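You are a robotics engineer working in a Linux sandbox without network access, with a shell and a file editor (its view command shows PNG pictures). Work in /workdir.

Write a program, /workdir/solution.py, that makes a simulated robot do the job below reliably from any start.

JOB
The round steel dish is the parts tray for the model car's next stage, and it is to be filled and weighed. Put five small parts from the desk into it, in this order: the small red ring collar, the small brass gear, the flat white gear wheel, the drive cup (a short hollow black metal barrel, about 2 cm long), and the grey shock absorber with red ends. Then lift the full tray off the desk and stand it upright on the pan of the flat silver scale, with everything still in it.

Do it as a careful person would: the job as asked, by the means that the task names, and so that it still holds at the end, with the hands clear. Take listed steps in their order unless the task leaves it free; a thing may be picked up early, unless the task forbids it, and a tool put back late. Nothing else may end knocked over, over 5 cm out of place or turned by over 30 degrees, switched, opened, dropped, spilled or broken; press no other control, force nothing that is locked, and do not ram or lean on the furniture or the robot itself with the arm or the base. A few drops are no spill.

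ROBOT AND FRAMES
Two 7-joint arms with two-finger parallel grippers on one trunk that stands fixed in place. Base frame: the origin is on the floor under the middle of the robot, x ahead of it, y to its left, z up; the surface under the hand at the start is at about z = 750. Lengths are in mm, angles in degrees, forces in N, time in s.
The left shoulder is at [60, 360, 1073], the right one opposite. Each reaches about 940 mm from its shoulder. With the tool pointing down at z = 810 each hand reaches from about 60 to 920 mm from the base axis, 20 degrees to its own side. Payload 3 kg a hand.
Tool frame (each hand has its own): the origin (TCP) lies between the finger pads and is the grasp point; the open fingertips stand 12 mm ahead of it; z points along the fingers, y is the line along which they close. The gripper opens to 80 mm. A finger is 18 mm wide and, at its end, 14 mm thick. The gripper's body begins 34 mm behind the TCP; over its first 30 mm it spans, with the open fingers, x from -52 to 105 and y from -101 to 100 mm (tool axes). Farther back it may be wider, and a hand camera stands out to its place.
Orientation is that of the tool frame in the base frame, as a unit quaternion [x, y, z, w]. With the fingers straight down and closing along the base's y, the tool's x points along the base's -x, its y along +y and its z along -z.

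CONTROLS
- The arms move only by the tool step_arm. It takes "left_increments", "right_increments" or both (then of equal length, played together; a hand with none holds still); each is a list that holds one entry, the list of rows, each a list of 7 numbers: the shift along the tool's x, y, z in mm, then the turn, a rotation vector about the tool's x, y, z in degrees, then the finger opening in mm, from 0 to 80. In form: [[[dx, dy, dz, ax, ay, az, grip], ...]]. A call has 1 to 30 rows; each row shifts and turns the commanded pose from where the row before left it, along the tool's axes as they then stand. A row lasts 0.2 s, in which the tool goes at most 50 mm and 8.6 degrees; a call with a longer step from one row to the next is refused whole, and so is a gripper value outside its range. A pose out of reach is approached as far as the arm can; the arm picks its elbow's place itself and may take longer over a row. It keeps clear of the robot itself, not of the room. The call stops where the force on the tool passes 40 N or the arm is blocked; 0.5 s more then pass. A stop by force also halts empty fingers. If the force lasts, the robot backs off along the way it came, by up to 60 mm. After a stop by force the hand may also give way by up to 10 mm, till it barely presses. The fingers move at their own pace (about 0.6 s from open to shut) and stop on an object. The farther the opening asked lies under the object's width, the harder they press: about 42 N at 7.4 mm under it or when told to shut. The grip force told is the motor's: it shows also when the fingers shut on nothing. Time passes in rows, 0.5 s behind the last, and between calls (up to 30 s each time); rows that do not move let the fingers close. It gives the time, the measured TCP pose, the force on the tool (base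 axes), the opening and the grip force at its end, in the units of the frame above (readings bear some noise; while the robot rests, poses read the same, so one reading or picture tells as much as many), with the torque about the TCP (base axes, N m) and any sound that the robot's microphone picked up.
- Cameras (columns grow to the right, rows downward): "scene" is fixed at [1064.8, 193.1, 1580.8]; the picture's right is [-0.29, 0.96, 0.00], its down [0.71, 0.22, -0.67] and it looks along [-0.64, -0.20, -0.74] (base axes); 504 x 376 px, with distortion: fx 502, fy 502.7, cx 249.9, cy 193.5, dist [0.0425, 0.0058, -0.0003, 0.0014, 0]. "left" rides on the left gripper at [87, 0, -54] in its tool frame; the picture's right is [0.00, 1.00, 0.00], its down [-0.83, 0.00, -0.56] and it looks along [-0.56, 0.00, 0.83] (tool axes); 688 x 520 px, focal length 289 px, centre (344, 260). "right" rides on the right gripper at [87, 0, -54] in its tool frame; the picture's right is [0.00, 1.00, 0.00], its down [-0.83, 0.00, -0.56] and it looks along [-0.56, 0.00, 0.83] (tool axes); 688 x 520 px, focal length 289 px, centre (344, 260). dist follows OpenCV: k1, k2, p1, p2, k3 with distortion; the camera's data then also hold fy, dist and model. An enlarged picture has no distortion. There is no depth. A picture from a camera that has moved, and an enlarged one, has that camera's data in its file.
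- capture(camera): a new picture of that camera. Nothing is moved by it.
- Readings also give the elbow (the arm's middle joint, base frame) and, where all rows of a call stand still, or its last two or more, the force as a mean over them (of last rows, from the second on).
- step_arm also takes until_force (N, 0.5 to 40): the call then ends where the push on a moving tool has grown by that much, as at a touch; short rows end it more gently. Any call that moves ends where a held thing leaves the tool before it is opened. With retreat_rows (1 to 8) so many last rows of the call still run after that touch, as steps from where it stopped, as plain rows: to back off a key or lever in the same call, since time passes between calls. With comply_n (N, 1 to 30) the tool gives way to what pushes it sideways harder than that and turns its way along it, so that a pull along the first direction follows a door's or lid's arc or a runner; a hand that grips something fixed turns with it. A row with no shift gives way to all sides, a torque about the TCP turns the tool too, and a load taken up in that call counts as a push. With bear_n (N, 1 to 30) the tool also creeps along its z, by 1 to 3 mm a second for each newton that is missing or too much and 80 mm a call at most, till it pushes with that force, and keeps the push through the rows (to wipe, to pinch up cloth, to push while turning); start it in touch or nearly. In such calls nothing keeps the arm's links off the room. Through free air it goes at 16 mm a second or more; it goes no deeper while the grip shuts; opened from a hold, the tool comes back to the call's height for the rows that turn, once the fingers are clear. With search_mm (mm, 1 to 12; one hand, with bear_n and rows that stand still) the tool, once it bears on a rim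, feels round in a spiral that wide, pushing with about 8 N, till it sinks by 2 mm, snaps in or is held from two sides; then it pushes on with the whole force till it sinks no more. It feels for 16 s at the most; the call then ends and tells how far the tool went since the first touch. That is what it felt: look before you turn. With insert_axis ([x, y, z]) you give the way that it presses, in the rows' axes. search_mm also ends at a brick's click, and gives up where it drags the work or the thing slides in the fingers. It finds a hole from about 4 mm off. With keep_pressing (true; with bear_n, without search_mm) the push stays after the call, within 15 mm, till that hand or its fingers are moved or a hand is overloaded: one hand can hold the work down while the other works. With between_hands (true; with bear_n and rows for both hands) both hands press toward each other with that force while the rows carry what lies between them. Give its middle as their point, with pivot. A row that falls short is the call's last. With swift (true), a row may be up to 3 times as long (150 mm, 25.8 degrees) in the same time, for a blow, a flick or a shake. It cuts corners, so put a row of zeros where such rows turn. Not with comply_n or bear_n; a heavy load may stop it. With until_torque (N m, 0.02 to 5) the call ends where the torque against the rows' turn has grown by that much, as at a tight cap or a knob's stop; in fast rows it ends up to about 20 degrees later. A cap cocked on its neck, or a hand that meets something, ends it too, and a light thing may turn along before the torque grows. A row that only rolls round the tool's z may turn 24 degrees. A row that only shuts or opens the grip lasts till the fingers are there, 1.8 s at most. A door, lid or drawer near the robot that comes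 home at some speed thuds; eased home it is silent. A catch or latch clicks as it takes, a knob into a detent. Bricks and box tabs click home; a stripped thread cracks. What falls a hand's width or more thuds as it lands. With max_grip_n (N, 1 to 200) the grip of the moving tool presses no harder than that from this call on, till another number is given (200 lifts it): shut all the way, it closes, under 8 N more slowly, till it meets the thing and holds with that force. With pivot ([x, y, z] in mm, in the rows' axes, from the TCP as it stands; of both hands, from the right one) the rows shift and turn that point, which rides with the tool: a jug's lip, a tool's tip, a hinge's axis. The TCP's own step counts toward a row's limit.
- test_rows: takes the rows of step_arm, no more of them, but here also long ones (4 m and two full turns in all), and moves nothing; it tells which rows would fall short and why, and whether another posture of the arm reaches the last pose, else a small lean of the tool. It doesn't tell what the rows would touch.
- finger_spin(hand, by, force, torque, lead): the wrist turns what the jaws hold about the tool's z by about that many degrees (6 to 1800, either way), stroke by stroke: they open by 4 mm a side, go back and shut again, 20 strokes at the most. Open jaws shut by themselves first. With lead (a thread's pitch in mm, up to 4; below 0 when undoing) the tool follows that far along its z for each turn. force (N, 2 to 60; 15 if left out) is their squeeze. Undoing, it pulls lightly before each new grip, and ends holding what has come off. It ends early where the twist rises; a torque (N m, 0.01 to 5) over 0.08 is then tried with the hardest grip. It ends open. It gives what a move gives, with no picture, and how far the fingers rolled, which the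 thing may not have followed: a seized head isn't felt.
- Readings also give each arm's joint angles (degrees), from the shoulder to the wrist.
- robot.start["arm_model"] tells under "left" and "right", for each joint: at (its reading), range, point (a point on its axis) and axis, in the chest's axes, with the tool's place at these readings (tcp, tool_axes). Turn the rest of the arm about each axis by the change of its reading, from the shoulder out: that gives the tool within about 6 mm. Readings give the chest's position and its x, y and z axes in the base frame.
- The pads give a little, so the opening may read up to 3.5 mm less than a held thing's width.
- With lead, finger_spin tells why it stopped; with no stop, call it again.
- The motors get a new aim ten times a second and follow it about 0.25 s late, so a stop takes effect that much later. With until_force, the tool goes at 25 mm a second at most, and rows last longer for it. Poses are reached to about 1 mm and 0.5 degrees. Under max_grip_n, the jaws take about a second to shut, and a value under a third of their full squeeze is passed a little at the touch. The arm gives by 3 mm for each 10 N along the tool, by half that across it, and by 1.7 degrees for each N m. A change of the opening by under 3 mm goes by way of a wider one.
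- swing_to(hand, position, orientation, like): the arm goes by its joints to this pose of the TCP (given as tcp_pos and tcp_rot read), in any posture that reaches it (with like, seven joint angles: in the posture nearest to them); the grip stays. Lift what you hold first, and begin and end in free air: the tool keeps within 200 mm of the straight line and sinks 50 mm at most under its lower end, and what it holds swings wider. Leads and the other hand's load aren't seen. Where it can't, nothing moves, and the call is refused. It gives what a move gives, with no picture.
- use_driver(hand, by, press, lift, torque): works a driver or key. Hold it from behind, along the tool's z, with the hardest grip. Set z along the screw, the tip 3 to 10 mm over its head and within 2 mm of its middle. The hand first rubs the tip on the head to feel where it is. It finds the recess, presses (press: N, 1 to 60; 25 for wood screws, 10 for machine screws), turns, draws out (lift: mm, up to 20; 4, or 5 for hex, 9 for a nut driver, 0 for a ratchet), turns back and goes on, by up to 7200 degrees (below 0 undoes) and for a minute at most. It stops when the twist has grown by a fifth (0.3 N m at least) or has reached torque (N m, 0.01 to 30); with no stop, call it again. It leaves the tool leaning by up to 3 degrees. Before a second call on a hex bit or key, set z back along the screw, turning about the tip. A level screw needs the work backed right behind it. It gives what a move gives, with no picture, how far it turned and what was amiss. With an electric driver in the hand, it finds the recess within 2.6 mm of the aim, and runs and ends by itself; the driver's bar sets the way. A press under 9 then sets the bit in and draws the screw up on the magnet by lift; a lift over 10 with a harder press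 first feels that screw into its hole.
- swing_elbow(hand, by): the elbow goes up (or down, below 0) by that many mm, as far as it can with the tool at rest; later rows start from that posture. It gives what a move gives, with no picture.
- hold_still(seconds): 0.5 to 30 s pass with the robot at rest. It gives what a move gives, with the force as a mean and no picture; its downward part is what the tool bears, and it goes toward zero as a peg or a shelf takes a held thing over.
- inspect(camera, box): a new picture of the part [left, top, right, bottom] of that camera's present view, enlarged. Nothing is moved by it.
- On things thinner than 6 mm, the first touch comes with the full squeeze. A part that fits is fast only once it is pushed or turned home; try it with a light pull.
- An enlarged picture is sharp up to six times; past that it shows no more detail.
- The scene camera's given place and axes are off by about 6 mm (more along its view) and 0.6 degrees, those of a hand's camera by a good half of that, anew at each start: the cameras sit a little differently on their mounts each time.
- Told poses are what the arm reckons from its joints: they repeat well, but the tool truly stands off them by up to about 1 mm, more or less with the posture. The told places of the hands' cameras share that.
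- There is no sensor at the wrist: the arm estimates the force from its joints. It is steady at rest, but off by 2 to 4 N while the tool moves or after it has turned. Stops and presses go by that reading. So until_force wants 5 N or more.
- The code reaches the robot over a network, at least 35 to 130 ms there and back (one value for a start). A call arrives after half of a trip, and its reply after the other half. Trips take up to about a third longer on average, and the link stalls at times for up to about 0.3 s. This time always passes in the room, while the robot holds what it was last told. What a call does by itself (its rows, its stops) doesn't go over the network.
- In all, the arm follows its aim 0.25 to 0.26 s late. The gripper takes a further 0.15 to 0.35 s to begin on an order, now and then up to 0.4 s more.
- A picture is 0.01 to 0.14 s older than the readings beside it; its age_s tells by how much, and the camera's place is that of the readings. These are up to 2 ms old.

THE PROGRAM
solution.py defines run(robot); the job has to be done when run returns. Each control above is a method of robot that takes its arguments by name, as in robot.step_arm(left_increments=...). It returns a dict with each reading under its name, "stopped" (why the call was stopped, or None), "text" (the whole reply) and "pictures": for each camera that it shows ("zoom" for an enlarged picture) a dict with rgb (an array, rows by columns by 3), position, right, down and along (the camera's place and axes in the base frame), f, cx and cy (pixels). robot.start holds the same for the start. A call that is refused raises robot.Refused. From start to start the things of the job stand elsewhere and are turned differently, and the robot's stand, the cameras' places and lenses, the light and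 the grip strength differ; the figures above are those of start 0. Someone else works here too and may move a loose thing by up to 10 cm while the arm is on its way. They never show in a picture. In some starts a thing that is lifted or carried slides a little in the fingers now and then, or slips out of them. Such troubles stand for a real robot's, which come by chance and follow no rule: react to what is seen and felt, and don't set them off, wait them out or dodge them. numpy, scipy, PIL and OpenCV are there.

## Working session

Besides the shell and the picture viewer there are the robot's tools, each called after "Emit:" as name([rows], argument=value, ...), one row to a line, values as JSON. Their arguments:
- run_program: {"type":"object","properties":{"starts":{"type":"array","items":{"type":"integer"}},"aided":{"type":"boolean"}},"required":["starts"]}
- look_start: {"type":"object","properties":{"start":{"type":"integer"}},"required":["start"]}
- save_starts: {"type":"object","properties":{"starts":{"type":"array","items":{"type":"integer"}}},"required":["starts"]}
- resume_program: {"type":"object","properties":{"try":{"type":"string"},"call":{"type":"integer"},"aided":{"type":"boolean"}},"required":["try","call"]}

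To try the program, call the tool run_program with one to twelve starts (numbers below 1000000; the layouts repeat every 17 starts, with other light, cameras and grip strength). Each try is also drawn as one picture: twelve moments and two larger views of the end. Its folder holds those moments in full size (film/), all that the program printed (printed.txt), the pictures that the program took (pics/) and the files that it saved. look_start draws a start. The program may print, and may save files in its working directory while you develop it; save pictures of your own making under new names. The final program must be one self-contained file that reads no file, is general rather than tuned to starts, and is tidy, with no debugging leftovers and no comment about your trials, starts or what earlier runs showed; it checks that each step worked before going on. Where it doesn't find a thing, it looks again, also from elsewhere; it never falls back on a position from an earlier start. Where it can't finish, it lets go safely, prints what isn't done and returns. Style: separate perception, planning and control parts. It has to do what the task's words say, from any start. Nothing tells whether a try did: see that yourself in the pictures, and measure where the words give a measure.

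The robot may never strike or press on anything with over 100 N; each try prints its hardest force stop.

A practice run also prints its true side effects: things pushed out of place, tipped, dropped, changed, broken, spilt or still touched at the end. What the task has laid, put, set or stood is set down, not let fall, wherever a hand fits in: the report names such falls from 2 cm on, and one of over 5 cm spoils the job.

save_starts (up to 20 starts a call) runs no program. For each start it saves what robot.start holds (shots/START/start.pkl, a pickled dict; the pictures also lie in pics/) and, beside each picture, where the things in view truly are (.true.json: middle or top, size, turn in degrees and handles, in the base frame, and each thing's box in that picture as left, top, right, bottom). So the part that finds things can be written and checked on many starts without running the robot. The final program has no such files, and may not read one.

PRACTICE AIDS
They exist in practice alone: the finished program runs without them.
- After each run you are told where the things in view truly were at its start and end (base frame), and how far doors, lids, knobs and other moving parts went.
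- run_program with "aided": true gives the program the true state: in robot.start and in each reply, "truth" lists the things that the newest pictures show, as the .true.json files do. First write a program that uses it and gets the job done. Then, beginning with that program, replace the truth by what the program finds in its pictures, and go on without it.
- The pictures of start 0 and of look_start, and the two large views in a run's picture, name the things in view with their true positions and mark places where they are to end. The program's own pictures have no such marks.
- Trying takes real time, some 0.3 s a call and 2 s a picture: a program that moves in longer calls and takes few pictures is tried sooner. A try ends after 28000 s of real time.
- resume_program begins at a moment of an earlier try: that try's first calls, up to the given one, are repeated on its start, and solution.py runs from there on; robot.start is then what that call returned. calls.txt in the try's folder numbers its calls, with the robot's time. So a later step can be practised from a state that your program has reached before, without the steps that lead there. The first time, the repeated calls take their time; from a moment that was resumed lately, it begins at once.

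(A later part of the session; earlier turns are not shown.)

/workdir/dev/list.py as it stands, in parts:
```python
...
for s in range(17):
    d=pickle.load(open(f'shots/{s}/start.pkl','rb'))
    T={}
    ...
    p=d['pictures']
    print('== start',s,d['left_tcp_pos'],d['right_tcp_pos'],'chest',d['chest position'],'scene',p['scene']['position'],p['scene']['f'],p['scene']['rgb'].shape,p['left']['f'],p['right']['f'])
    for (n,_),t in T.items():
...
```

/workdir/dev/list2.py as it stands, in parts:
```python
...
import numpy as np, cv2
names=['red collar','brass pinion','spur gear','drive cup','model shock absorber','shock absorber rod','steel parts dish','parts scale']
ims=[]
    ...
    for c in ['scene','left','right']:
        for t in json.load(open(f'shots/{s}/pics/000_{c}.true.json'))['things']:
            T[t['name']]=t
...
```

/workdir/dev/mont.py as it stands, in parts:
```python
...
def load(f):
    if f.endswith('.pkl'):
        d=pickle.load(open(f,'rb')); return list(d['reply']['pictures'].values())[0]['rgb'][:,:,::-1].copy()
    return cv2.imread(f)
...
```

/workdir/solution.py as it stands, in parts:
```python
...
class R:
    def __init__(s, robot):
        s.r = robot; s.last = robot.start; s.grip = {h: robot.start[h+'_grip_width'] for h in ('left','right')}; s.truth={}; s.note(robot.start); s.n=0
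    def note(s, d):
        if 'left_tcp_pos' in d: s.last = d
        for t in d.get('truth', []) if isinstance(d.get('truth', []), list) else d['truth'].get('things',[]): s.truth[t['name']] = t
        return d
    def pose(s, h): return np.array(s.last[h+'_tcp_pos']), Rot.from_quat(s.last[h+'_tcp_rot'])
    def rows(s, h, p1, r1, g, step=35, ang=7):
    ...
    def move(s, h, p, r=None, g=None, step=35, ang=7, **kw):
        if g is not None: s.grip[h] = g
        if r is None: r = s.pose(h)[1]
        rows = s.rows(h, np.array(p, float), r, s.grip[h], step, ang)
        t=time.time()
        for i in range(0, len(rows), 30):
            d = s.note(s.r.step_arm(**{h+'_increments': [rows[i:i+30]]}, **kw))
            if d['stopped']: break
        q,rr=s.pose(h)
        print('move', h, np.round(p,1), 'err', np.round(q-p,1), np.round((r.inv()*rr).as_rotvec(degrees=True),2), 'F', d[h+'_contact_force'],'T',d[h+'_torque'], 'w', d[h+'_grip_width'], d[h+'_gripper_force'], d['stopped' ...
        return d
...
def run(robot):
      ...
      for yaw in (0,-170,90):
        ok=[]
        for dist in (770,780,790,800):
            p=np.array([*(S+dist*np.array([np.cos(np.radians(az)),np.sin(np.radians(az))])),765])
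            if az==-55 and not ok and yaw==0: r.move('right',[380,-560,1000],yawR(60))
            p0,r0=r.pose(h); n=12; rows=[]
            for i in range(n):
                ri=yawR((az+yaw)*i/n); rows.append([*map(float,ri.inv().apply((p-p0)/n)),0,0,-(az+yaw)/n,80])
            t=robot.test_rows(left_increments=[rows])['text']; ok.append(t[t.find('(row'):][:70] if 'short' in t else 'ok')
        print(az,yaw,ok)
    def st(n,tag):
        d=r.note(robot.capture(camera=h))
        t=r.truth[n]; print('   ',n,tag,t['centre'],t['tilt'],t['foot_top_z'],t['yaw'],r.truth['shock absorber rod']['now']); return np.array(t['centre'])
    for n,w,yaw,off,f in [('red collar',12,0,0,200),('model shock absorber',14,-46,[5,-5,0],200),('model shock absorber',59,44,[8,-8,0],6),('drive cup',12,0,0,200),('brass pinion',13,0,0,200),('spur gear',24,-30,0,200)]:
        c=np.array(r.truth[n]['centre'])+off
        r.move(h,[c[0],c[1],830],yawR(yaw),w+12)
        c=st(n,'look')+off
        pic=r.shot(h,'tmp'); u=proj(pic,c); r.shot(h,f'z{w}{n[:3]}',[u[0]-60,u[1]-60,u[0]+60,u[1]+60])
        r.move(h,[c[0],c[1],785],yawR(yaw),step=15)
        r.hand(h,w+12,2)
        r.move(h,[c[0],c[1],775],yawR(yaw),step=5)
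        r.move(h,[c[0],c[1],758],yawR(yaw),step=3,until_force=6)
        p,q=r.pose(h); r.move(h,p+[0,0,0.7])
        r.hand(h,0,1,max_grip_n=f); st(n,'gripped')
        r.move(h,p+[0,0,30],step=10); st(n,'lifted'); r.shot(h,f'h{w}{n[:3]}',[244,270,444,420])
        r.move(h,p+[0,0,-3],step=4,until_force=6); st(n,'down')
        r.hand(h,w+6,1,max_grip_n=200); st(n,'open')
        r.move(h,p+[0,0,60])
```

```bash
mkdir -p /workdir/src && cd /workdir/src && cat > 0_head.py <<'E'
"""Fill the steel parts tray with five small parts, then stand it on the scale.

Lengths are in mm and angles in degrees; places are in the robot's base frame.
"""

import itertools
from dataclasses import dataclass, replace

import cv2
import numpy as np
from scipy import ndimage, optimize
from scipy.spatial.transform import Rotation


# ======================================================================================
# The things of the job
# ======================================================================================

@dataclass(frozen=True)
class Shape:
    """An upright prism on a rounded rectangle."""

    length: float
    width: float
    height: float
    corner: float

    @property
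    def is_round(self):
        return self.length == self.width


COLLAR, PINION, WHEEL = "red collar", "brass gear", "white gear wheel"
CUP, SHOCK = "drive cup", "shock absorber"
DISH, SCALE = "parts tray", "scale"
PARTS = (COLLAR, PINION, WHEEL, CUP, SHOCK)

SHAPES = {
    COLLAR: Shape(12, 12, 6, 6),
    PINION: Shape(13, 13, 5, 6.5),
    WHEEL: Shape(24, 24, 5, 12),
    CUP: Shape(12, 12, 18, 6),
    SHOCK: Shape(59, 14, 14, 6),
    DISH: Shape(103, 103, 21, 51.5),
    SCALE: Shape(220, 170, 18, 5),
}
LYING_CUP = Shape(18, 12, 12, 1)

DESK_Z = 750.0
DISH_FLOOR = 4.0            # height of the dish's floor over its foot
DISH_FLOOR_RADIUS = 42.0
DISH_SLOPE = 20.0           # lean of its wall from the vertical
PAN_OFFSET = 18.0           # from the scale's middle to the pan's, away from the display
PAN_HALF_SIZE = 70.0

UP = np.array([0.0, 0.0, 1.0])


def heading(angle):
    """The level unit vector at this angle from the base's x."""
    return np.array([np.cos(np.radians(angle)), np.sin(np.radians(angle)), 0.0])


def bearing(vector):
    return float(np.degrees(np.arctan2(vector[1], vector[0])))


def wrap(angle):
    return (angle + 180.0) % 360.0 - 180.0


def spin(angle):
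    return Rotation.from_euler("z", angle, degrees=True)


def at_height(point, z):
    return np.array([point[0], point[1], z], float)


def level_distance(a, b):
    return np.linalg.norm(np.asarray(a)[..., :2] - np.asarray(b)[..., :2], axis=-1)


@dataclass(frozen=True, eq=False)
class Thing:
    """Where a thing was seen; foot is the middle of its underside."""

    name: str
    shape: Shape
    foot: np.ndarray
    yaw: float = 0.0
    score: float = 1.0

    def outline_distance(self, points):
        """Level distance of points from the outline, negative inside it."""
        offset = np.asarray(points)[..., :2] - self.foot[:2]
        corner = self.shape.corner
        along = np.abs(offset @ heading(self.yaw)[:2]) - self.shape.length / 2 + corner
        across = np.abs(offset @ heading(self.yaw + 90)[:2]) - self.shape.width / 2 + corner
        outside = np.hypot(np.maximum(along, 0), np.maximum(across, 0))
        return outside + np.minimum(np.maximum(along, across), 0) - corner

    def clearance(self, points):
        """How far points are beside or above the thing."""
        above = points[..., 2] - self.foot[2] - self.shape.height
        return np.maximum(self.outline_distance(points), above)


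E
cat > 1_perception.py <<'E'
# ======================================================================================
# Perception
# ======================================================================================

class View:
    """A hand camera's picture, with the camera's place corrected for its mount."""

    def __init__(self, picture, tool, opening, mount):
        self.rgb = picture["rgb"]
        self.focal = picture["f"]
        self.middle = np.array([picture["cx"], picture["cy"]]) - 0.5
        self.position = np.asarray(picture["position"], float)
        self.axes = np.array([picture[key] for key in ("right", "down", "along")], float)
        self.tool, self.opening, self.picture = tool, opening, picture

    def project(self, points):
        seen = (points - self.position) @ self.axes.T
        return self.middle + self.focal * seen[..., :2] / np.maximum(seen[..., 2:], 1.0)


def find_dish(view, centre, reach): pass
def find_scale(view, centre, reach): pass
def find_parts(view, centre, reach): pass
def find_clutter(view, centre, reach): return np.zeros((0, 2))


E
cat > 2_planning.py <<'E'
# ======================================================================================
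# Planning
# ======================================================================================

TIP = 12.0                  # the fingertips stand this far ahead of the TCP
FINGER_HALF_WIDTH = 9.0
FINGER_THICKNESS = 14.0
RELEASE_GAP = 4.5           # the fingers open by this much to let a part go
RIM_OPENING = 16.0
LEANS = (0, 3, 6, 10, 15, 20, 25)
POINTING_DOWN = Rotation.from_quat([0.0, 1.0, 0.0, 0.0])

# How far over a part's foot the fingertips grip it.
TIP_HEIGHT = {COLLAR: 0.7, PINION: 0.7, WHEEL: 0.7, CUP: 7.5, SHOCK: 1.5}

# Places on the dish's floor that leave room for the fingers at every step, and the
# direction in which the rim then stays free to be gripped.
LAYOUT = {COLLAR: (4, 15), PINION: (24, 2), WHEEL: (-18, 7), CUP: (19, 19), SHOCK: (1, -15)}
LAYOUT_FREE_SIDE = 150.0


@dataclass(frozen=True, eq=False)
class Pose:
    position: np.ndarray
    rotation: Rotation

    def apply(self, points):
        return self.position + np.asarray(points, float) @ self.rotation.as_matrix().T

    def shifted(self, shift):
        return Pose(self.position + shift, self.rotation)

    def at_height(self, z):
        return Pose(at_height(self.position, z), self.rotation)


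@dataclass(frozen=True, eq=False)
class Grasp:
    """How a thing, as it stands, is to be held."""

    thing: Thing
    pose: Pose
    opening: float
    width: float            # of the thing between the pads
    tip_height: float
    cost: float
    by_ends: bool = False

    @property
    def held_foot(self):
        """The held thing's foot in the tool frame."""
        foot = self.pose.rotation.inv().apply(self.thing.foot - self.pose.position)
        return foot if self.thing.name == DISH else foot * [1, 0, 1]


def tool_down(yaw):
    return spin(yaw) * POINTING_DOWN


def lean_towards(direction, angle):
    """The turn that tips an upright thing's top towards a bearing."""
    return Rotation.from_rotvec(heading(direction + 90) * angle, degrees=True)


def lean_and_yaw(rotation):
    """Split a tool orientation into a lean (rotation vector) applied after a yaw."""
    top = -rotation.apply(UP)
    lean = lean_towards(bearing(top), np.degrees(np.arccos(np.clip(top[2], -1, 1))))
    return lean.as_rotvec(degrees=True), bearing((lean.inv() * rotation).apply([-1, 0, 0]))


class Reach:
    """What one arm can reach, from the robot's own model of it."""

    STRETCH_MARGIN = 9.0
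    ROLL_MARGIN = 22.0

    def __init__(self, start, side):
        model = start["arm_model"][side]
        joints, tcp = np.array(model["point"]), np.array(model["tcp"])
        self.shoulder = start["chest position"] + joints[0] @ np.array(start["chest axes"])
        self.stretch = (np.linalg.norm(joints[3] - joints[0])
                        + np.linalg.norm(joints[4] - joints[3]) - self.STRETCH_MARGIN)
        wrist = np.array(model["tool_axes"]) @ (tcp - joints[4])
        self.wrist_back, self.wrist_aside = wrist[2], np.hypot(*wrist[:2])
        low, high = model["range"][6]
        _, yaw = lean_and_yaw(Rotation.from_quat(start[f"{side}_tcp_rot"]))
        to_middle = np.sign(model["axis"][6][2]) * ((low + high) / 2 - model["at"][6])
        self.roll_middle = wrap(yaw - bearing(tcp - joints[4]) + to_middle)
        self.roll_span = (high - low) / 2 - self.ROLL_MARGIN

    def outward(self, point):
        return bearing(point - self.shoulder)

    def wrist_yaw(self, pose):
        """The tool's yaw, counted so that it is continuous over the wrist's range."""
        middle = self.outward(pose.position) + self.roll_middle
        return middle + wrap(lean_and_yaw(pose.rotation)[1] - middle)

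    def can_roll(self, pose):
        middle = self.outward(pose.position) + self.roll_middle
        return abs(self.wrist_yaw(pose) - middle) <= self.roll_span

    def can_stretch(self, positions, rotation):
        axis = rotation.apply(UP)
        flange = positions - self.wrist_back * axis - self.shoulder
        along = flange @ axis
        aside = np.sqrt(np.maximum(np.sum(flange ** 2, axis=-1) - along ** 2, 0))
        return np.hypot(along, aside - self.wrist_aside) <= self.stretch

    def allows(self, pose):
        return self.can_stretch(pose.position, pose.rotation) and self.can_roll(pose)

    def leaning_back(self, point, angle):
        """The lean that draws the wrist towards the shoulder, to reach farther."""
        return lean_towards(self.outward(point) + 180, angle)

    def least_lean(self, point):
        for angle in LEANS:
            if self.can_stretch(point, self.leaning_back(point, angle) * POINTING_DOWN):
                return angle
        return None


def finger_points(opening):
    """Points on the fingers' tips and backs, in the tool frame."""
    profile = [(depth, TIP) for depth in np.linspace(0, FINGER_THICKNESS, 4)]
    profile += [(FINGER_THICKNESS, 5), (FINGER_THICKNESS, -2), (17, -6), (20, -10), (25, -18)]
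    return np.array([(x, side * (opening / 2 + depth), z)
                     for x in np.linspace(-FINGER_HALF_WIDTH, FINGER_HALF_WIDTH, 5)
                     for side in (-1, 1) for depth, z in profile])


# The underside of the gripper's body and of the camera's arm, in the tool frame.
BODY_POINTS = np.array([(x, y, -34.0) for x in (-25, 0, 25) for y in np.linspace(-101, 101, 11)]
                       + [(x, y, -34.0) for x in (-52, 50, 78, 105) for y in (-20, 20)])


def clearance(points, obstacles):
    """The least clearance of each set of points (the last axis but one) from all obstacles."""
    least = np.full(points.shape[:-2], 100.0)
    for obstacle in obstacles:
        least = np.minimum(least, obstacle.clearance(points).min(axis=-1))
    return least


def clutter_clearance(points, clutter):
    if not len(clutter):
        return np.full(points.shape[:-2], 100.0)
    return level_distance(points[..., None, :], clutter).min(axis=(-1, -2))


def shortfall(value, wanted):
    return np.maximum(wanted - value, 0.0)


def outline_points(shape):
    """Points round a shape's foot and along its middle, in its own frame."""
    straight = (shape.length - shape.width) / 2
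    centres = np.linspace(-straight, straight, 1 + int(np.ceil(straight / 3)))
    return np.array([heading(angle) * shape.width / 2 + [x, 0, 0]
                     for x in centres for angle in range(0, 360, 30)])


def plan_pick(reach, part, obstacles, clutter, near_yaw):
    """The best way for an arm to take a part, or None if it is out of reach."""
    shape = part.shape
    tip_height = min(TIP_HEIGHT[part.name], 1.5 if shape is LYING_CUP else shape.height)
    if shape.is_round:
        ways = [(near_yaw + turn, shape.width, False) for turn in range(0, 360, 15)]
    else:
        ways = [(part.yaw + turn, shape.width, False) for turn in (0, 180)]
    if part.name == SHOCK:
        ways += [(part.yaw + turn, shape.length, True) for turn in (90, 270)]
    shifts = np.array([(x, y, 0.0) for x in (0, -2, 2) for y in (0, -1, 1, -2, 2)])
    best = None
    for lean, (yaw, width, by_ends) in itertools.product(LEANS, ways):
        if best and best.cost < 4 * lean:
            break
        rotation = reach.leaning_back(part.foot, lean) * tool_down(yaw)
        x_axis, y_axis, z_axis = rotation.as_matrix().T
        # A leaning tool grips with the lower corner of its pads.
        middle = part.foot + UP * shape.height / 2 + x_axis * np.clip(14 * x_axis[2], -5, 5)
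        for gap in (8.0, 5.0, 3.0):
            opening = width + 2 * gap
            fingers = rotation.apply(finger_points(opening))
            tcp_z = part.foot[2] + tip_height - fingers[:, 2].min()
            pose = Pose(middle + z_axis * (tcp_z - middle[2]) / z_axis[2], rotation)
            uneven = abs(y_axis[2]) * (opening + FINGER_THICKNESS)
            if uneven > 2.0 or not reach.allows(pose):
                continue
            positions = pose.apply(shifts)
            points = positions[:, None] + np.vstack([fingers, rotation.apply(BODY_POINTS)])
            room = clearance(points, obstacles)
            tips = positions[:, None] + fingers[finger_points(opening)[:, 2] == TIP]
            slack = gap - np.abs(shifts[:, 1])
            costs = (4 * shortfall(room, 6) ** 2 + shortfall(room, 15)
                     + shortfall(clutter_clearance(tips, clutter), 6) ** 2
                     + 2 * shortfall(slack, 6) ** 2 + 3 * np.abs(shifts).sum(axis=1)
                     + 4 * lean + 10 * uneven + 100 * by_ends
                     + abs(reach.wrist_yaw(pose) - near_yaw) / 15)
            index = int(np.argmin(costs))
            if best is None or costs[index] < best.cost:
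                best = Grasp(part, Pose(positions[index], rotation), opening, width,
                             tip_height, float(costs[index]), by_ends)
    return best


def plan_set_down(reach, grasp, spots, cost_of):
    """The tool pose that sets the held thing on the best of the spots, or None.

    cost_of rates each spot from the points of the thing and of the gripper there.
    """
    into_tool = grasp.pose.rotation.inv() * spin(grasp.thing.yaw)
    thing_points = into_tool.apply(outline_points(grasp.thing.shape))
    gripper_points = np.vstack([finger_points(grasp.width + RELEASE_GAP), BODY_POINTS])
    gripper_points = gripper_points - grasp.held_foot
    middle = spots.mean(axis=0)
    best, best_cost = None, np.inf
    for lean, turn in itertools.product(LEANS, range(0, 360, 10)):
        lean_cost = 2 * lean + 0.3 * lean ** 2
        if best_cost < lean_cost:
            break
        rotation = reach.leaning_back(middle, lean) * spin(turn) * grasp.pose.rotation
        to_tcp = -rotation.apply(grasp.held_foot)
        pose = Pose(middle + to_tcp, rotation)
        within = spots[reach.can_stretch(spots + to_tcp, rotation)]
        if not len(within) or not reach.can_roll(pose):
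            continue
        costs = cost_of(within, within[:, None] + rotation.apply(thing_points),
                        within[:, None] + rotation.apply(gripper_points))
        costs = costs + lean_cost + abs(reach.wrist_yaw(pose) - reach.wrist_yaw(grasp.pose)) / 20
        index = int(np.argmin(costs))
        if costs[index] < best_cost:
            best, best_cost = Pose(within[index] + to_tcp, rotation), costs[index]
    return best


def spots_around(centre, radius, step):
    span = np.arange(-radius, radius + step / 2, step)
    return np.array([centre + (x, y, 0) for x in span for y in span if np.hypot(x, y) <= radius])


def plan_into_dish(reach, grasp, dish, free_side, obstacles):
    """Where in the dish the held part goes, given what is in and around it."""
    floor = dish.foot + UP * DISH_FLOOR
    wanted = floor + spin(free_side - LAYOUT_FREE_SIDE).apply([*LAYOUT[grasp.thing.name], 0])
    flat = [thing for thing in obstacles if thing.shape.height < 8]
    tall = [thing for thing in obstacles if thing.shape.height >= 8]

    def wall_room(points):
        rise = points[..., 2] - floor[2]
        inside = (DISH_FLOOR_RADIUS + rise * np.tan(np.radians(DISH_SLOPE))
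                  - level_distance(points, floor))
        return np.maximum(inside, rise + DISH_FLOOR - dish.shape.height).min(axis=-1)

    def cost_of(spots, part, gripper):
        return (2 * level_distance(spots, wanted)
                + 6 * shortfall(np.minimum(wall_room(part), wall_room(gripper)), 2.5) ** 2
                + 6 * shortfall(clearance(part, obstacles), 3.5) ** 2
                + 6 * shortfall(clearance(gripper, tall), 4) ** 2
                + np.minimum(4 * shortfall(clearance(gripper, flat), 1.5) ** 2, 50))

    return plan_set_down(reach, grasp, spots_around(floor, 28, 2), cost_of)


def plan_onto_desk(reach, grasp, wanted, radius, obstacles, clutter):
    """A free place on the desk near the wanted one, with room to grip the part anew."""
    def cost_of(spots, part, gripper):
        room = np.minimum(clearance(part, obstacles), clutter_clearance(part, clutter))
        return (level_distance(spots, wanted) + shortfall(room, 32) ** 2
                + 20 * shortfall(clearance(gripper, obstacles), 6) ** 2)

    spots = spots_around(at_height(wanted, DESK_Z), radius, 10)
    return plan_set_down(reach, grasp, spots, cost_of)


def pan_middle(scale):
    return scale.foot + heading(scale.yaw) * PAN_OFFSET + UP * scale.shape.height


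def plan_dish_landing(reach, grasp, target):
    """The tool pose that stands the held dish level on the target, or None."""
    side = bearing(grasp.pose.position - grasp.thing.foot)
    lean, _ = lean_and_yaw(grasp.pose.rotation)
    level = rim_pose(replace(grasp.thing, foot=np.zeros(3)), side, DISH_SLOPE,
                     lean_and_yaw(grasp.pose.rotation)[1])
    for turn in sorted(range(-120, 121, 10), key=abs):
        pose = Pose(target + spin(turn).apply(level.position), spin(turn) * level.rotation)
        if reach.allows(pose):
            return pose
    return None


def rim_pose(dish, side, lean, yaw):
    """The tool pose with the pads on both faces of the dish's wall at a bearing."""
    rotation = lean_towards(side, lean) * tool_down(yaw)
    wall = dish.foot + heading(side) * 47.0 + UP * 15.0
    return Pose(wall - rotation.apply(UP) * 5.5, rotation)


def plan_rim_grasp(reach, dish, target, obstacles):
    """The best pinch on the rim from which an arm also reaches the target, or None."""
    points = np.vstack([finger_points(RIM_OPENING), BODY_POINTS])
    best = None
    for side, lean, turn in itertools.product(range(0, 360, 10), (20, 17, 14), (-90, 90)):
        pose = rim_pose(dish, side, lean, side + turn)
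        if not reach.allows(pose):
            continue
        grasp = Grasp(dish, pose, RIM_OPENING, 4.5, 0.0, 0.0)
        landing = plan_dish_landing(reach, grasp, target)
        if landing is None:
            continue
        room = clearance(pose.apply(points), obstacles)
        cost = (4 * shortfall(room, 6) ** 2 + shortfall(room, 12) + 2 * (DISH_SLOPE - lean)
                + abs(reach.wrist_yaw(landing) - reach.wrist_yaw(pose)) / 4
                + abs(wrap(side - reach.outward(dish.foot) - 180)) / 10
                + abs(reach.wrist_yaw(pose) - reach.outward(dish.foot) - reach.roll_middle) / 60)
        if best is None or cost < best.cost:
            best = replace(grasp, cost=float(cost))
    return best


E
cat > 3_control.py <<'E'
# ======================================================================================
# Control
# ======================================================================================

FAST, GENTLE, SLOW = 42.0, 20.0, 4.0        # mm in a row of 0.2 s, at most
TURN_STEP = 8.0
MAX_ROWS = 30
TOUCH_FORCE = 6.0
TRAVEL_Z = DESK_Z + 90      # of the TCP of an empty hand
LOOK_Z = DESK_Z + 70
CARRY_Z = DESK_Z + 30       # of a carried thing's foot: just clear of the rim and the scale
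CAMERA_IN_TOOL = np.array([87.0, 0.0, -54.0])


class JobError(Exception):
    """The job cannot be finished."""


class Arm:
    """One arm with its gripper and its camera."""

    def __init__(self, robot, side):
        self.robot, self.side = robot, side
        self.sign = 1 if side == "left" else -1
        self.reach = Reach(robot.start, side)
        self.mount = None
        self._read(robot.start)
        self.opening = self.width
        self.start_view = View(robot.start["pictures"][side], self.pose, self.width, None)
        self.rest = Pose(np.array([400.0, self.sign * 540.0, DESK_Z + 280]),
                         tool_down(-self.sign * 55))

    def _read(self, reply):
        self.pose = Pose(np.array(reply[f"{self.side}_tcp_pos"], float),
                         Rotation.from_quat(reply[f"{self.side}_tcp_rot"]))
        self.width = float(reply[f"{self.side}_grip_width"])

    def _play(self, rows, **options):
        reply = self.robot.step_arm(**{f"{self.side}_increments": [rows]}, **options)
        self._read(reply)
        return reply["stopped"] is None

    def _path(self, goal, step, eased):
        """Poses on a straight line to the goal, turning within the wrist's range."""
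        ends = np.array([[*pose.position, *lean_and_yaw(pose.rotation)[0],
                          self.reach.wrist_yaw(pose)] for pose in (self.pose, goal)])
        change = ends[1] - ends[0]
        turn = np.linalg.norm(change[3:6]) + abs(change[6])
        count = max(np.linalg.norm(change[:3]) / step, turn / TURN_STEP)
        shares = np.linspace(0, 1, 2 + int(1.5 * count + 1 if eased else count))
        if eased:
            shares = shares ** 2 * (3 - 2 * shares)
        return [Pose(way[:3], Rotation.from_rotvec(way[3:6], degrees=True) * tool_down(way[6]))
                for way in ends[0] + shares[:, None] * change]

    def move(self, goal, step=FAST, **options):
        """Go straight to a pose; False if something stopped the move."""
        path = self._path(goal, step, eased="until_force" not in options)
        rows = [[*map(float, a.rotation.inv().apply(b.position - a.position)),
                 *map(float, (a.rotation.inv() * b.rotation).as_rotvec(degrees=True)),
                 self.opening] for a, b in zip(path, path[1:])]
        return all(self._play(rows[first:first + MAX_ROWS], **options)
                   for first in range(0, len(rows), MAX_ROWS))

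    def feel(self, goal):
        """Creep towards a pose; True if the tool touched something on the way."""
        return not self.move(goal, SLOW, until_force=TOUCH_FORCE)

    def is_at(self, pose, tolerance=5.0):
        turn = (self.pose.rotation.inv() * pose.rotation).magnitude()
        return (np.linalg.norm(self.pose.position - pose.position) < tolerance
                and np.degrees(turn) < tolerance)

    def rise(self, z):
        if self.pose.position[2] < z - 3:
            self.move(self.pose.at_height(z), GENTLE)

    def travel(self, goal):
        """Take the empty hand to a pose in free air."""
        if not self.is_at(goal, 2.0):
            self.rise(min(LOOK_Z, goal.position[2]))
            self.move(goal)
        return self.is_at(goal, 8.0)

    def open(self, opening):
        self.opening = float(np.clip(opening, 0, 80))
        self._play([[0.0] * 6 + [self.opening]])

    def shut(self, force=200):
        self.opening = 0.0
        self._play([[0.0] * 7] * 2, max_grip_n=force)

    def look(self, centre=None, reach=None):
        """A new picture: the whole view, or the part of it around a place, enlarged."""
        if centre is None:
            picture = self.robot.capture(camera=self.side)["pictures"][self.side]
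        else:
            corners = centre + np.array([(x, y, z) for x in (-reach, reach)
                                         for y in (-reach, reach) for z in (0, 20)])
            in_tool = self.pose.rotation.inv().apply(corners - self.pose.position)
            pixels = self.start_view.project(self.start_view.tool.apply(in_tool))
            size = np.array(self.start_view.rgb.shape[1::-1])
            low = np.clip(pixels.min(axis=0), 0, size - 80)
            high = np.clip(pixels.max(axis=0), low + 80, size)
            box = [int(value) for value in (*low, *high)]
            picture = self.robot.inspect(camera=self.side, box=box)["pictures"]["zoom"]
        return View(picture, self.pose, self.width, self.mount)


class Job:
    """Keeps track of where things are, and works through the steps."""

    def __init__(self, robot):
        self.arms = [Arm(robot, "left"), Arm(robot, "right")]
        self.things = {}
        self.free_side = None

    def other(self, arm):
        return self.arms[arm is self.arms[0]]

    def obstacles(self, *but):
        return [thing for thing in self.things.values() if thing.name not in but]

    def is_in_dish(self, name):
        part, dish = self.things.get(name), self.things.get(DISH)
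        return bool(part and dish) and level_distance(part.foot, dish.foot) < DISH_FLOOR_RADIUS

    def survey(self):
        for arm, y in zip(self.arms, (300, -230)):
            arm.opening = 80.0
            arm.travel(Pose(np.array([527.0, y, DESK_Z + 326]), tool_down(0)))
        for arm, y in zip(self.arms, (300, -230)):
            view = arm.look()
            found = [find_dish(view, np.array([650, y, DESK_Z]), 400), find_scale(view, np.array([650, y, DESK_Z]), 400)]
            for dx, dy in itertools.product((-110, 110), (-135, 135)):
                centre = np.array([640.0 + dx, y + dy, DESK_Z])
                found += find_parts(arm.look(centre, 160), centre, 160)
            for thing in found:
                if thing:
                    self.things[thing.name] = thing

    def view_pose(self, arm, point, height, ahead):
        """A pose whose camera sees the point from this height, that far ahead of it."""
        for yaw in (arm.reach.wrist_yaw(arm.pose), arm.reach.outward(point)):
            for back in range(0, 200, 10):
                rotation = tool_down(yaw)
                camera = point + UP * height - heading(yaw) * (ahead + back)
                pose = Pose(camera - rotation.apply(CAMERA_IN_TOOL), rotation)
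                if arm.reach.allows(pose):
                    break
            if back <= 20:
                break
        return pose

    def check_dish(self, arm):
        dish = self.things[DISH]
        arm.travel(self.view_pose(arm, dish.foot, 170, 45))
        view = arm.look(dish.foot, 75)
        dish = find_dish(view, dish.foot, 150)
        self.things[DISH] = dish
        for part in find_parts(view, dish.foot + UP * DISH_FLOOR, 55):
            self.things[part.name] = part

    def choose_arm(self, part):
        def cost(arm):
            grasp = plan_pick(arm.reach, part, self.obstacles(part.name), [], arm.reach.outward(part.foot))
            lean = arm.reach.least_lean(self.things[DISH].foot + UP * 16)
            return (np.inf if grasp is None else grasp.cost + (300 if lean is None else 4 * lean)
                    + level_distance(part.foot, arm.reach.shoulder) / 50 + 3 * arm.is_at(arm.rest))
        return min(self.arms, key=cost)

    def pick(self, arm, name):
        part = self.things[name]
        grasp = plan_pick(arm.reach, part, self.obstacles(name), [], arm.reach.outward(part.foot))
        for _ in range(4):
            if grasp is None:
                return None
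            arm.opening = 80.0
            arm.travel(grasp.pose.at_height(LOOK_Z))
            view = arm.look(part.foot, 70)
            for thing in find_parts(view, part.foot, 170):
                self.things[thing.name] = thing
            part = self.things[name]
            grasp = plan_pick(arm.reach, part, self.obstacles(name), find_clutter(view, part.foot, 60), arm.reach.wrist_yaw(arm.pose))
            if grasp and arm.is_at(grasp.pose.at_height(LOOK_Z), 20):
                break
        else:
            return None
        arm.opening = grasp.opening
        arm.move(grasp.pose.at_height(CARRY_Z + TIP), GENTLE)
        arm.feel(grasp.pose.shifted(-UP * (grasp.tip_height + 3)))
        if arm.pose.position[2] > grasp.pose.position[2] - grasp.tip_height + 2.5:
            return None
        arm.move(arm.pose.shifted(UP * grasp.tip_height), SLOW)
        arm.shut(6 if grasp.by_ends else 200)
        if not grasp.width - (12 if grasp.by_ends else 4) < arm.width < grasp.width + 3:
            arm.open(grasp.opening)
            return None
        return replace(grasp, width=arm.width)

    def carry(self, arm, grasp, goal):
        """Take the held thing over a pose, just clear of the other things; False if lost."""
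        z = CARRY_Z - goal.rotation.apply(grasp.held_foot)[2]
        arm.rise(z)
        if arm.width > grasp.width / 2:
            arm.move(goal.at_height(z), GENTLE)
        return arm.width > grasp.width / 2

    def set_down(self, arm, grasp, goal):
        arm.feel(goal.shifted(-UP * 7))
        arm.open(grasp.opening if grasp.by_ends else arm.width + RELEASE_GAP)
        arm.rise(LOOK_Z)

    def transfer(self, name):
        arm = self.choose_arm(self.things[name])
        self.other(arm).travel(self.other(arm).rest)
        grasp = self.pick(arm, name)
        if grasp is None:
            return
        if grasp.by_ends:
            goal = plan_onto_desk(arm.reach, grasp, grasp.thing.foot - heading(arm.reach.outward(grasp.thing.foot)) * 60, 100, self.obstacles(name), [])
            if self.carry(arm, grasp, goal):
                self.set_down(arm, grasp, goal)
            self.things[name] = replace(grasp.thing, foot=at_height(arm.pose.position, DESK_Z))
            return
        for _ in range(4):
            dish = self.things[DISH]
            goal = plan_into_dish(arm.reach, grasp, dish, self.free_side, self.obstacles(name, DISH))
            if not self.carry(arm, grasp, goal):
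                self.things[name] = replace(grasp.thing, foot=at_height(arm.pose.position, DESK_Z))
                break
            view = arm.look(dish.foot, 75)
            self.things[DISH] = find_dish(view, dish.foot, 150)
            shift = self.things[DISH].foot - dish.foot
            if np.linalg.norm(shift) < 5:
                self.set_down(arm, grasp, goal.shifted(shift))
                break
            for part in find_parts(view, self.things[DISH].foot + UP * DISH_FLOOR, 55):
                self.things[part.name] = part
        self.check_dish(arm)

    def weigh(self):
        left, arm = self.arms
        left.travel(left.rest)
        self.check_dish(arm)
        dish, scale = self.things[DISH], self.things[SCALE]
        grasp = plan_rim_grasp(arm.reach, dish, pan_middle(scale), self.obstacles(DISH))
        back = -grasp.pose.rotation.apply(UP)
        arm.opening = RIM_OPENING
        arm.travel(grasp.pose.shifted(back * 25 + UP * 30))
        view = arm.look(dish.foot, 75)
        seen = find_dish(view, dish.foot, 150)
        self.things[DISH] = seen
        shift = seen.foot - dish.foot
        if np.linalg.norm(shift) > 5:
            return
        grasp = replace(grasp, thing=seen, pose=grasp.pose.shifted(shift))
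        arm.move(grasp.pose.shifted(back * 22), GENTLE)
        arm.feel(grasp.pose)
        arm.shut()
        level = plan_dish_landing(arm.reach, grasp, at_height(seen.foot, CARRY_Z))
        arm.move(level, 8)
        goal = plan_dish_landing(arm.reach, grasp, pan_middle(scale))
        if arm.width > 2:
            arm.move(goal.at_height(level.position[2]), 14)
        find_scale(arm.look(), scale.foot, 200)
        self.things[SCALE] = scale = find_scale(left.look(scale.foot, 200), scale.foot, 200)
        goal = plan_dish_landing(arm.reach, grasp, pan_middle(scale))
        if arm.width > 2:
            arm.move(goal.at_height(level.position[2]), 14)
            arm.feel(goal.shifted(-UP * 4))
        arm.open(RIM_OPENING)
        arm.move(arm.pose.shifted(-arm.pose.rotation.apply(UP) * 30), 10)
        self.things[DISH] = replace(seen, foot=at_height(arm.pose.apply(grasp.held_foot), pan_middle(scale)[2]))
        self.check_dish(arm)

    def work(self):
        self.survey()
        grasp = plan_rim_grasp(self.arms[1].reach, self.things[DISH], pan_middle(self.things[SCALE]), [self.things[SCALE]])
        self.free_side = bearing(grasp.pose.position - grasp.thing.foot)
        for _ in range(12):
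            name = next((name for name in PARTS if not self.is_in_dish(name)), None)
            if name:
                self.transfer(name)
            elif level_distance(self.things[DISH].foot, pan_middle(self.things[SCALE])) > 20:
                self.weigh()
            else:
                break


def run(robot):
    Job(robot).work()
E
cat > ../dev/patch_log.py <<'E'


# ---- development only: logging ----
import pickle as _pk, time as _time, traceback as _tb
_NAMES={'red collar':COLLAR,'brass pinion':PINION,'spur gear':WHEEL,'drive cup':CUP,'model shock absorber':SHOCK,'steel parts dish':DISH,'parts scale':SCALE}
_LOG=open('log.txt','w',buffering=1); _TRUTH={}; _PICS=[]; _CALLS=[]; _N=[0]
np.set_printoptions(precision=1,suppress=True)
def _log(*a): print(*a,file=_LOG)
def _note(d):
    for t in d.get('truth',[]):
        if t['name'] in _NAMES:
            n=_NAMES[t['name']]; o=_TRUTH.get(n)
            if o and (np.linalg.norm(np.array(o['centre'])-t['centre'])>1.8 or abs(o['tilt']-t['tilt'])>2): _log('      ~',n,t['centre'],'tilt',t['tilt'],'yaw',t['yaw'],t['foot_top_z'])
            _TRUTH[n]=t
class _Robot:
    def __init__(s,r): s.r=r; s.start=r.start; s.Refused=r.Refused; _note(r.start)
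    def __getattr__(s,k):
        def f(**kw):
            _N[0]+=1
            d=getattr(s.r,k)(**kw)
            if k=='step_arm':
                h='left' if 'left_increments' in kw else 'right'
                extra=[l for l in d['text'].split('\n') if not l.startswith(('clock','left','right','chest','stopped','truth'))]
                _log(_N[0],h[0],'t',d['clock'],'n',len(kw[h+'_increments'][0]),d[h+'_tcp_pos'],'yaw %.0f lean %.0f'%(lean_and_yaw(Rotation.from_quat(d[h+'_tcp_rot']))[1],np.linalg.norm(lean_and_yaw(Rotation.from_quat(d[h+'_tcp_rot']))[0])),'F',d[h+'_contact_force'],'w',d[h+'_grip_width'],d[h+'_gripper_force'],'feel' if 'until_force' in kw else '',(d['stopped'] or '').replace('the force on the tool changed by as much as was asked','TOUCH').split('; the comm')[0],*extra)
            _note(d); return d
        return f
_look=Arm.look
def _look2(self,*a,**k):
    v=_look(self,*a,**k); v.index=len(_PICS); p=_LASTPIC[0]
    _PICS.append(dict(side=self.side,call=_N[0],png=cv2.imencode('.png',p['rgb'],[cv2.IMWRITE_PNG_COMPRESSION,1])[1],pic={k:x for k,x in p.items() if k!='rgb'},pos=self.pose.position,quat=self.pose.rotation.as_quat(),width=self.width,truth=dict(_TRUTH)))
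    return v
Arm.look=_look2
_LASTPIC=[None]; _vinit=View.__init__
def _vinit2(self,picture,*a,**k): _LASTPIC[0]=picture; self.index=-1; _vinit(self,picture,*a,**k)
View.__init__=_vinit2
def _fmt(r):
    if isinstance(r,Thing): return f"<{r.name} {r.foot} yaw {r.yaw:.0f} h {r.shape.height} s {r.score:.2f}"+(f" up {np.round(r.up,2).tolist()}" if getattr(r,'up',UP)[2]<1 else '')+">"
    if isinstance(r,Grasp): return f"<grasp {r.pose.position} open {r.opening} w {r.width} cost {r.cost:.0f} ends {r.by_ends}>"
    if isinstance(r,Pose): return f"<pose {r.position}>"
    if isinstance(r,View): return f"pic{r.index}"
    if isinstance(r,Arm): return r.side
    if isinstance(r,dict): return _fmt(list(r.values()))
    if isinstance(r,(list,tuple)): return '['+' '.join(map(_fmt,r))+']'
    if isinstance(r,np.ndarray) and r.size>6: return f'array{r.shape}'
    if isinstance(r,(Job,Reach)): return ''
    return str(r)
def _trace(name,f,args=True,before=False):
    def g(*a,**k):
        if before: _log('>>',name,*map(_fmt,a))
        t=_time.process_time(); r=f(*a,**k)
        if name.startswith('find_'): _CALLS.append((name,a[0].index,a[1:3]))
        if not before or r is not None: _log('  ',name,*(map(_fmt,a[:3]) if args and not before else ()),'->',_fmt(r),'' if before else '(%.1fs)'%(_time.process_time()-t))
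        return r
    return g
def _wrap_all():
    G=globals()
    for n in list(G):
        if n.startswith(('find_','measure_')): G[n]=_trace(n,G[n])
        if n in('plan_pick','plan_into_dish','plan_onto_desk','plan_rim_grasp'): G[n]=_trace(n,G[n],False)
    for n in ('survey','transfer','pick','weigh','check_dish','set_down','search','relay','move_dish','look_for'):
        if hasattr(Job,n): setattr(Job,n,_trace(n,getattr(Job,n),before=True))
_run=run
def run(robot):
    _wrap_all()
    try: _run(_Robot(robot))
    except Exception:
        _log(_tb.format_exc()); raise
    finally:
        _pk.dump(dict(pics=_PICS,calls=_CALLS),open('data.pkl','wb'))
E
cat > ../dev/patch_truth.py <<'E'

def _thing(n):
    t=_TRUTH[n]; foot=at_height(t['centre'],t['foot_top_z'][0]); yaw=0; shape=SHAPES[n]
    if n==SHOCK: yaw=t['yaw']-90; foot=foot-heading(yaw)*11.5
    if n==SCALE: yaw=t['yaw']+90
    if n==CUP and 45<t['tilt']<135: shape=LYING_CUP
    return Thing(n,shape,foot,yaw)
def _near(n,c,r): return _thing(n) if n in _TRUTH and np.abs(_thing(n).foot-c)[:2].max()<r else None
def find_dish(view,centre,reach): return _near(DISH,centre,1000)
def find_scale(view,centre,reach): return _near(SCALE,centre,1000)
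def find_parts(view,centre,reach): return [t for t in (_near(n,centre,reach) for n in PARTS) if t]
E
cd .. && cat src/*.py dev/patch_log.py dev/patch_truth.py > solution.py && cat > dev/tplan.py <<'E'
import sys,json,pickle,time,glob
exec(''.join(open(f).read() for f in sorted(glob.glob('src/*.py'))))
_NAMES={'red collar':COLLAR,'brass pinion':PINION,'spur gear':WHEEL,'drive cup':CUP,'model shock absorber':SHOCK,'steel parts dish':DISH,'parts scale':SCALE}
exec(open('dev/patch_truth.py').read())
np.set_printoptions(precision=0,suppress=True)
for s in range(17):
    d=pickle.load(open(f'shots/{s}/start.pkl','rb')); _TRUTH={}
    for c in ['scene','left','right']:
        for t in json.load(open(f'shots/{s}/pics/000_{c}.true.json'))['things']:
            if t['name'] in _NAMES: _TRUTH[_NAMES[t['name']]]=t
    T={n:_thing(n) for n in _TRUTH}; R=[Reach(d,'left'),Reach(d,'right')]
    if s==0: print(vars(R[0]),vars(R[1]))
    t0=time.time()
    g=plan_rim_grasp(R[1],T[DISH],pan_middle(T[SCALE]),[T[SCALE]]); side=bearing(g.pose.position-T[DISH].foot)
    out=f'{s} side {side:.0f} c{g.cost:.0f} |'
    for n in PARTS:
        ob=[t for t in T.values() if t.name!=n]
        gs=[plan_pick(r,T[n],ob,[],r.outward(T[n].foot)) for r in R]
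        ls=[r.least_lean(T[DISH].foot+UP*16) for r in R]
        i=int(np.argmin([1e9 if g is None else g.cost+(300 if l is None else 4*l)+level_distance(T[n].foot,r.shoulder)/50 for g,l,r in zip(gs,ls,R)])); g=gs[i]
        p=plan_into_dish(R[i],g,T[DISH],side,[t for t in ob if t.name!=DISH])
        turn=R[i].wrist_yaw(p)-R[i].wrist_yaw(g.pose)
        T[n]=replace(T[n],foot=p.apply(g.held_foot),yaw=T[n].yaw+turn)
        out+=f" {'LR'[i]} c{g.cost:.0f}{'E' if g.by_ends else ''} t{turn:.0f} l{np.linalg.norm(lean_and_yaw(p.rotation)[0]):.0f} {spin(150-side).apply(T[n].foot-T[DISH].foot)[:2]}|"
    g=plan_rim_grasp(R[1],T[DISH],pan_middle(T[SCALE]),[t for t in T.values() if t.name!=DISH])
    print(out,f"{bearing(g.pose.position-T[DISH].foot):.0f} l{np.linalg.norm(lean_and_yaw(g.pose.rotation)[0]):.0f} c{g.cost:.0f} {time.time()-t0:.0f}s")
E
python3 dev/tplan.py
```

```text
{'shoulder': array([  60.,  360., 1073.]), 'stretch': np.float64(710.3730777065165), 'wrist_back': np.float64(207.00705000000002), 'wrist_aside': np.float64(87.96835044850442), 'roll_middle': np.float64(-44.9610209910137), 'roll_span': 142.0} {'shoulder': array([  60., -360., 1073.]), 'stretch': np.float64(710.344643437809), 'wrist_back': np.float64(207.08641000000003), 'wrist_aside': np.float64(88.02982478243656), 'roll_middle': np.float64(44.98290998700577), 'roll_span': 142.0}
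0 side -140 c1 | L c0 t0 l0 [ 3. 14.]| R c0 t30 l0 [23.  2.]| R c0 t20 l0 [-17.   6.]| L c0 t-30 l0 [18. 19.]| L c2 t-60 l0 [  5. -15.]| -170 l20 c9 8s
1 side -140 c1 | L c0 t0 l0 [ 3. 14.]| L c0 t70 l0 [23.  2.]| L c0 t80 l0 [-17.   6.]| L c3 t10 l0 [19. 18.]| L c3 t-40 l0 [  4. -16.]| -170 l20 c10 9s
2 side -160 c1 | L c0 t-0 l0 [ 4. 14.]| L c0 t60 l0 [23.  1.]| R c0 t10 l0 [-16.   7.]| L c0 t-50 l0 [19. 18.]| R c0 t10 l0 [  1. -17.]| 170 l20 c10 7s
3 side -150 c1 | L c0 t0 l0 [ 4. 14.]| L c2 t50 l0 [22.  1.]| R c0 t20 l0 [-17.   6.]| L c0 t-60 l0 [20. 18.]| L c128E t150 l3 [ 3. -1.]| -150 l20 c21 14s
4 side -150 c1 | L c0 t0 l0 [ 4. 14.]| L c0 t50 l0 [22.  1.]| L c0 t70 l0 [-17.   6.]| L c3 t-110 l0 [20. 18.]| L c3 t-60 l0 [  5. -16.]| 180 l20 c10 7s
5 side -150 c1 | L c0 t0 l0 [ 4. 14.]| L c0 t70 l0 [22.  1.]| L c1 t80 l0 [-17.   6.]| R c8 t100 l0 [20. 18.]| L c0 t-70 l0 [  5. -16.]| 180 l20 c10 7s
6 side -150 c1 | L c0 t0 l0 [ 4. 14.]| L c0 t60 l0 [22.  1.]| L c0 t70 l0 [-17.   6.]| L c0 t-60 l0 [20. 18.]| L c5 t0 l0 [  5. -16.]| 180 l20 c10 7s
7 side -140 c1 | L c2 t0 l0 [ 3. 14.]| L c0 t70 l0 [23.  2.]| L c1 t-80 l0 [-17.   6.]| R c0 t80 l0 [19. 18.]| L c2 t-80 l0 [  4. -16.]| -170 l20 c10 8s
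8 side -150 c1 | L c0 t-0 l0 [ 4. 14.]| L c0 t60 l0 [24.  2.]| L c0 t70 l0 [-17.   6.]| L c1 t-50 l0 [20. 18.]| L c4 t-30 l0 [  5. -16.]| 180 l20 c10 7s
9 side -140 c1 | L c0 t-0 l0 [ 3. 14.]| L c10 t-30 l0 [23.  0.]| L c0 t80 l0 [-17.   6.]| R c0 t80 l0 [19. 18.]| L c6 t-30 l0 [  2. -16.]| -170 l20 c10 9s
10 side -140 c1 | L c0 t-0 l0 [ 3. 14.]| R c0 t40 l0 [23.  2.]| R c0 t20 l0 [-17.   6.]| L c0 t-40 l0 [18. 19.]| L c1 t60 l0 [  4. -16.]| -170 l20 c10 8s
11 side -150 c1 | L c0 t0 l0 [ 4. 14.]| L c0 t-80 l0 [24.  2.]| R c4 t-30 l0 [-17.   6.]| L c0 t-60 l0 [20. 18.]| L c7 t30 l3 [  3. -17.]| 180 l20 c10 11s
12 side -150 c1 | L c0 t0 l0 [ 4. 14.]| L c0 t70 l0 [22.  1.]| R c0 t40 l0 [-17.   6.]| L c0 t-50 l0 [19. 20.]| R c3 t80 l0 [  3. -17.]| 180 l20 c10 7s
13 side -140 c1 | L c0 t0 l0 [ 3. 14.]| L c1 t-80 l0 [23.  2.]| R c2 t10 l0 [-17.   6.]| L c0 t-50 l0 [19. 18.]| L c5 t-170 l0 [  4. -16.]| -170 l20 c10 9s
14 side -150 c1 | L c0 t-0 l0 [ 4. 14.]| R c0 t20 l0 [20.  2.]| L c0 t80 l0 [-17.   6.]| L c0 t-60 l0 [20. 18.]| L c5 t-0 l3 [  3. -17.]| 180 l20 c9 10s
15 side -160 c1 | L c0 t-0 l3 [ 4. 14.]| R c0 t20 l3 [23.  1.]| R c0 t0 l0 [-18.   6.]| L c0 t-60 l3 [19. 18.]| L c6 t-40 l15 [ -2. -20.]| 170 l20 c10 9s
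16 side -150 c1 | L c0 t0 l0 [ 4. 14.]| L c0 t80 l0 [22.  1.]| R c0 t40 l0 [-17.   6.]| R c0 t70 l0 [20. 18.]| L c1 t90 l3 [  3. -17.]| 180 l20 c9 10s
```

```bash
cd /workdir && sed -i 's/^LAYOUT_FREE_SIDE = 150.0/LAYOUT_FREE_SIDE = 120.0/' src/2_planning.py && cat src/*.py dev/patch_log.py dev/patch_truth.py > solution.py
```

```text
(no output)
```

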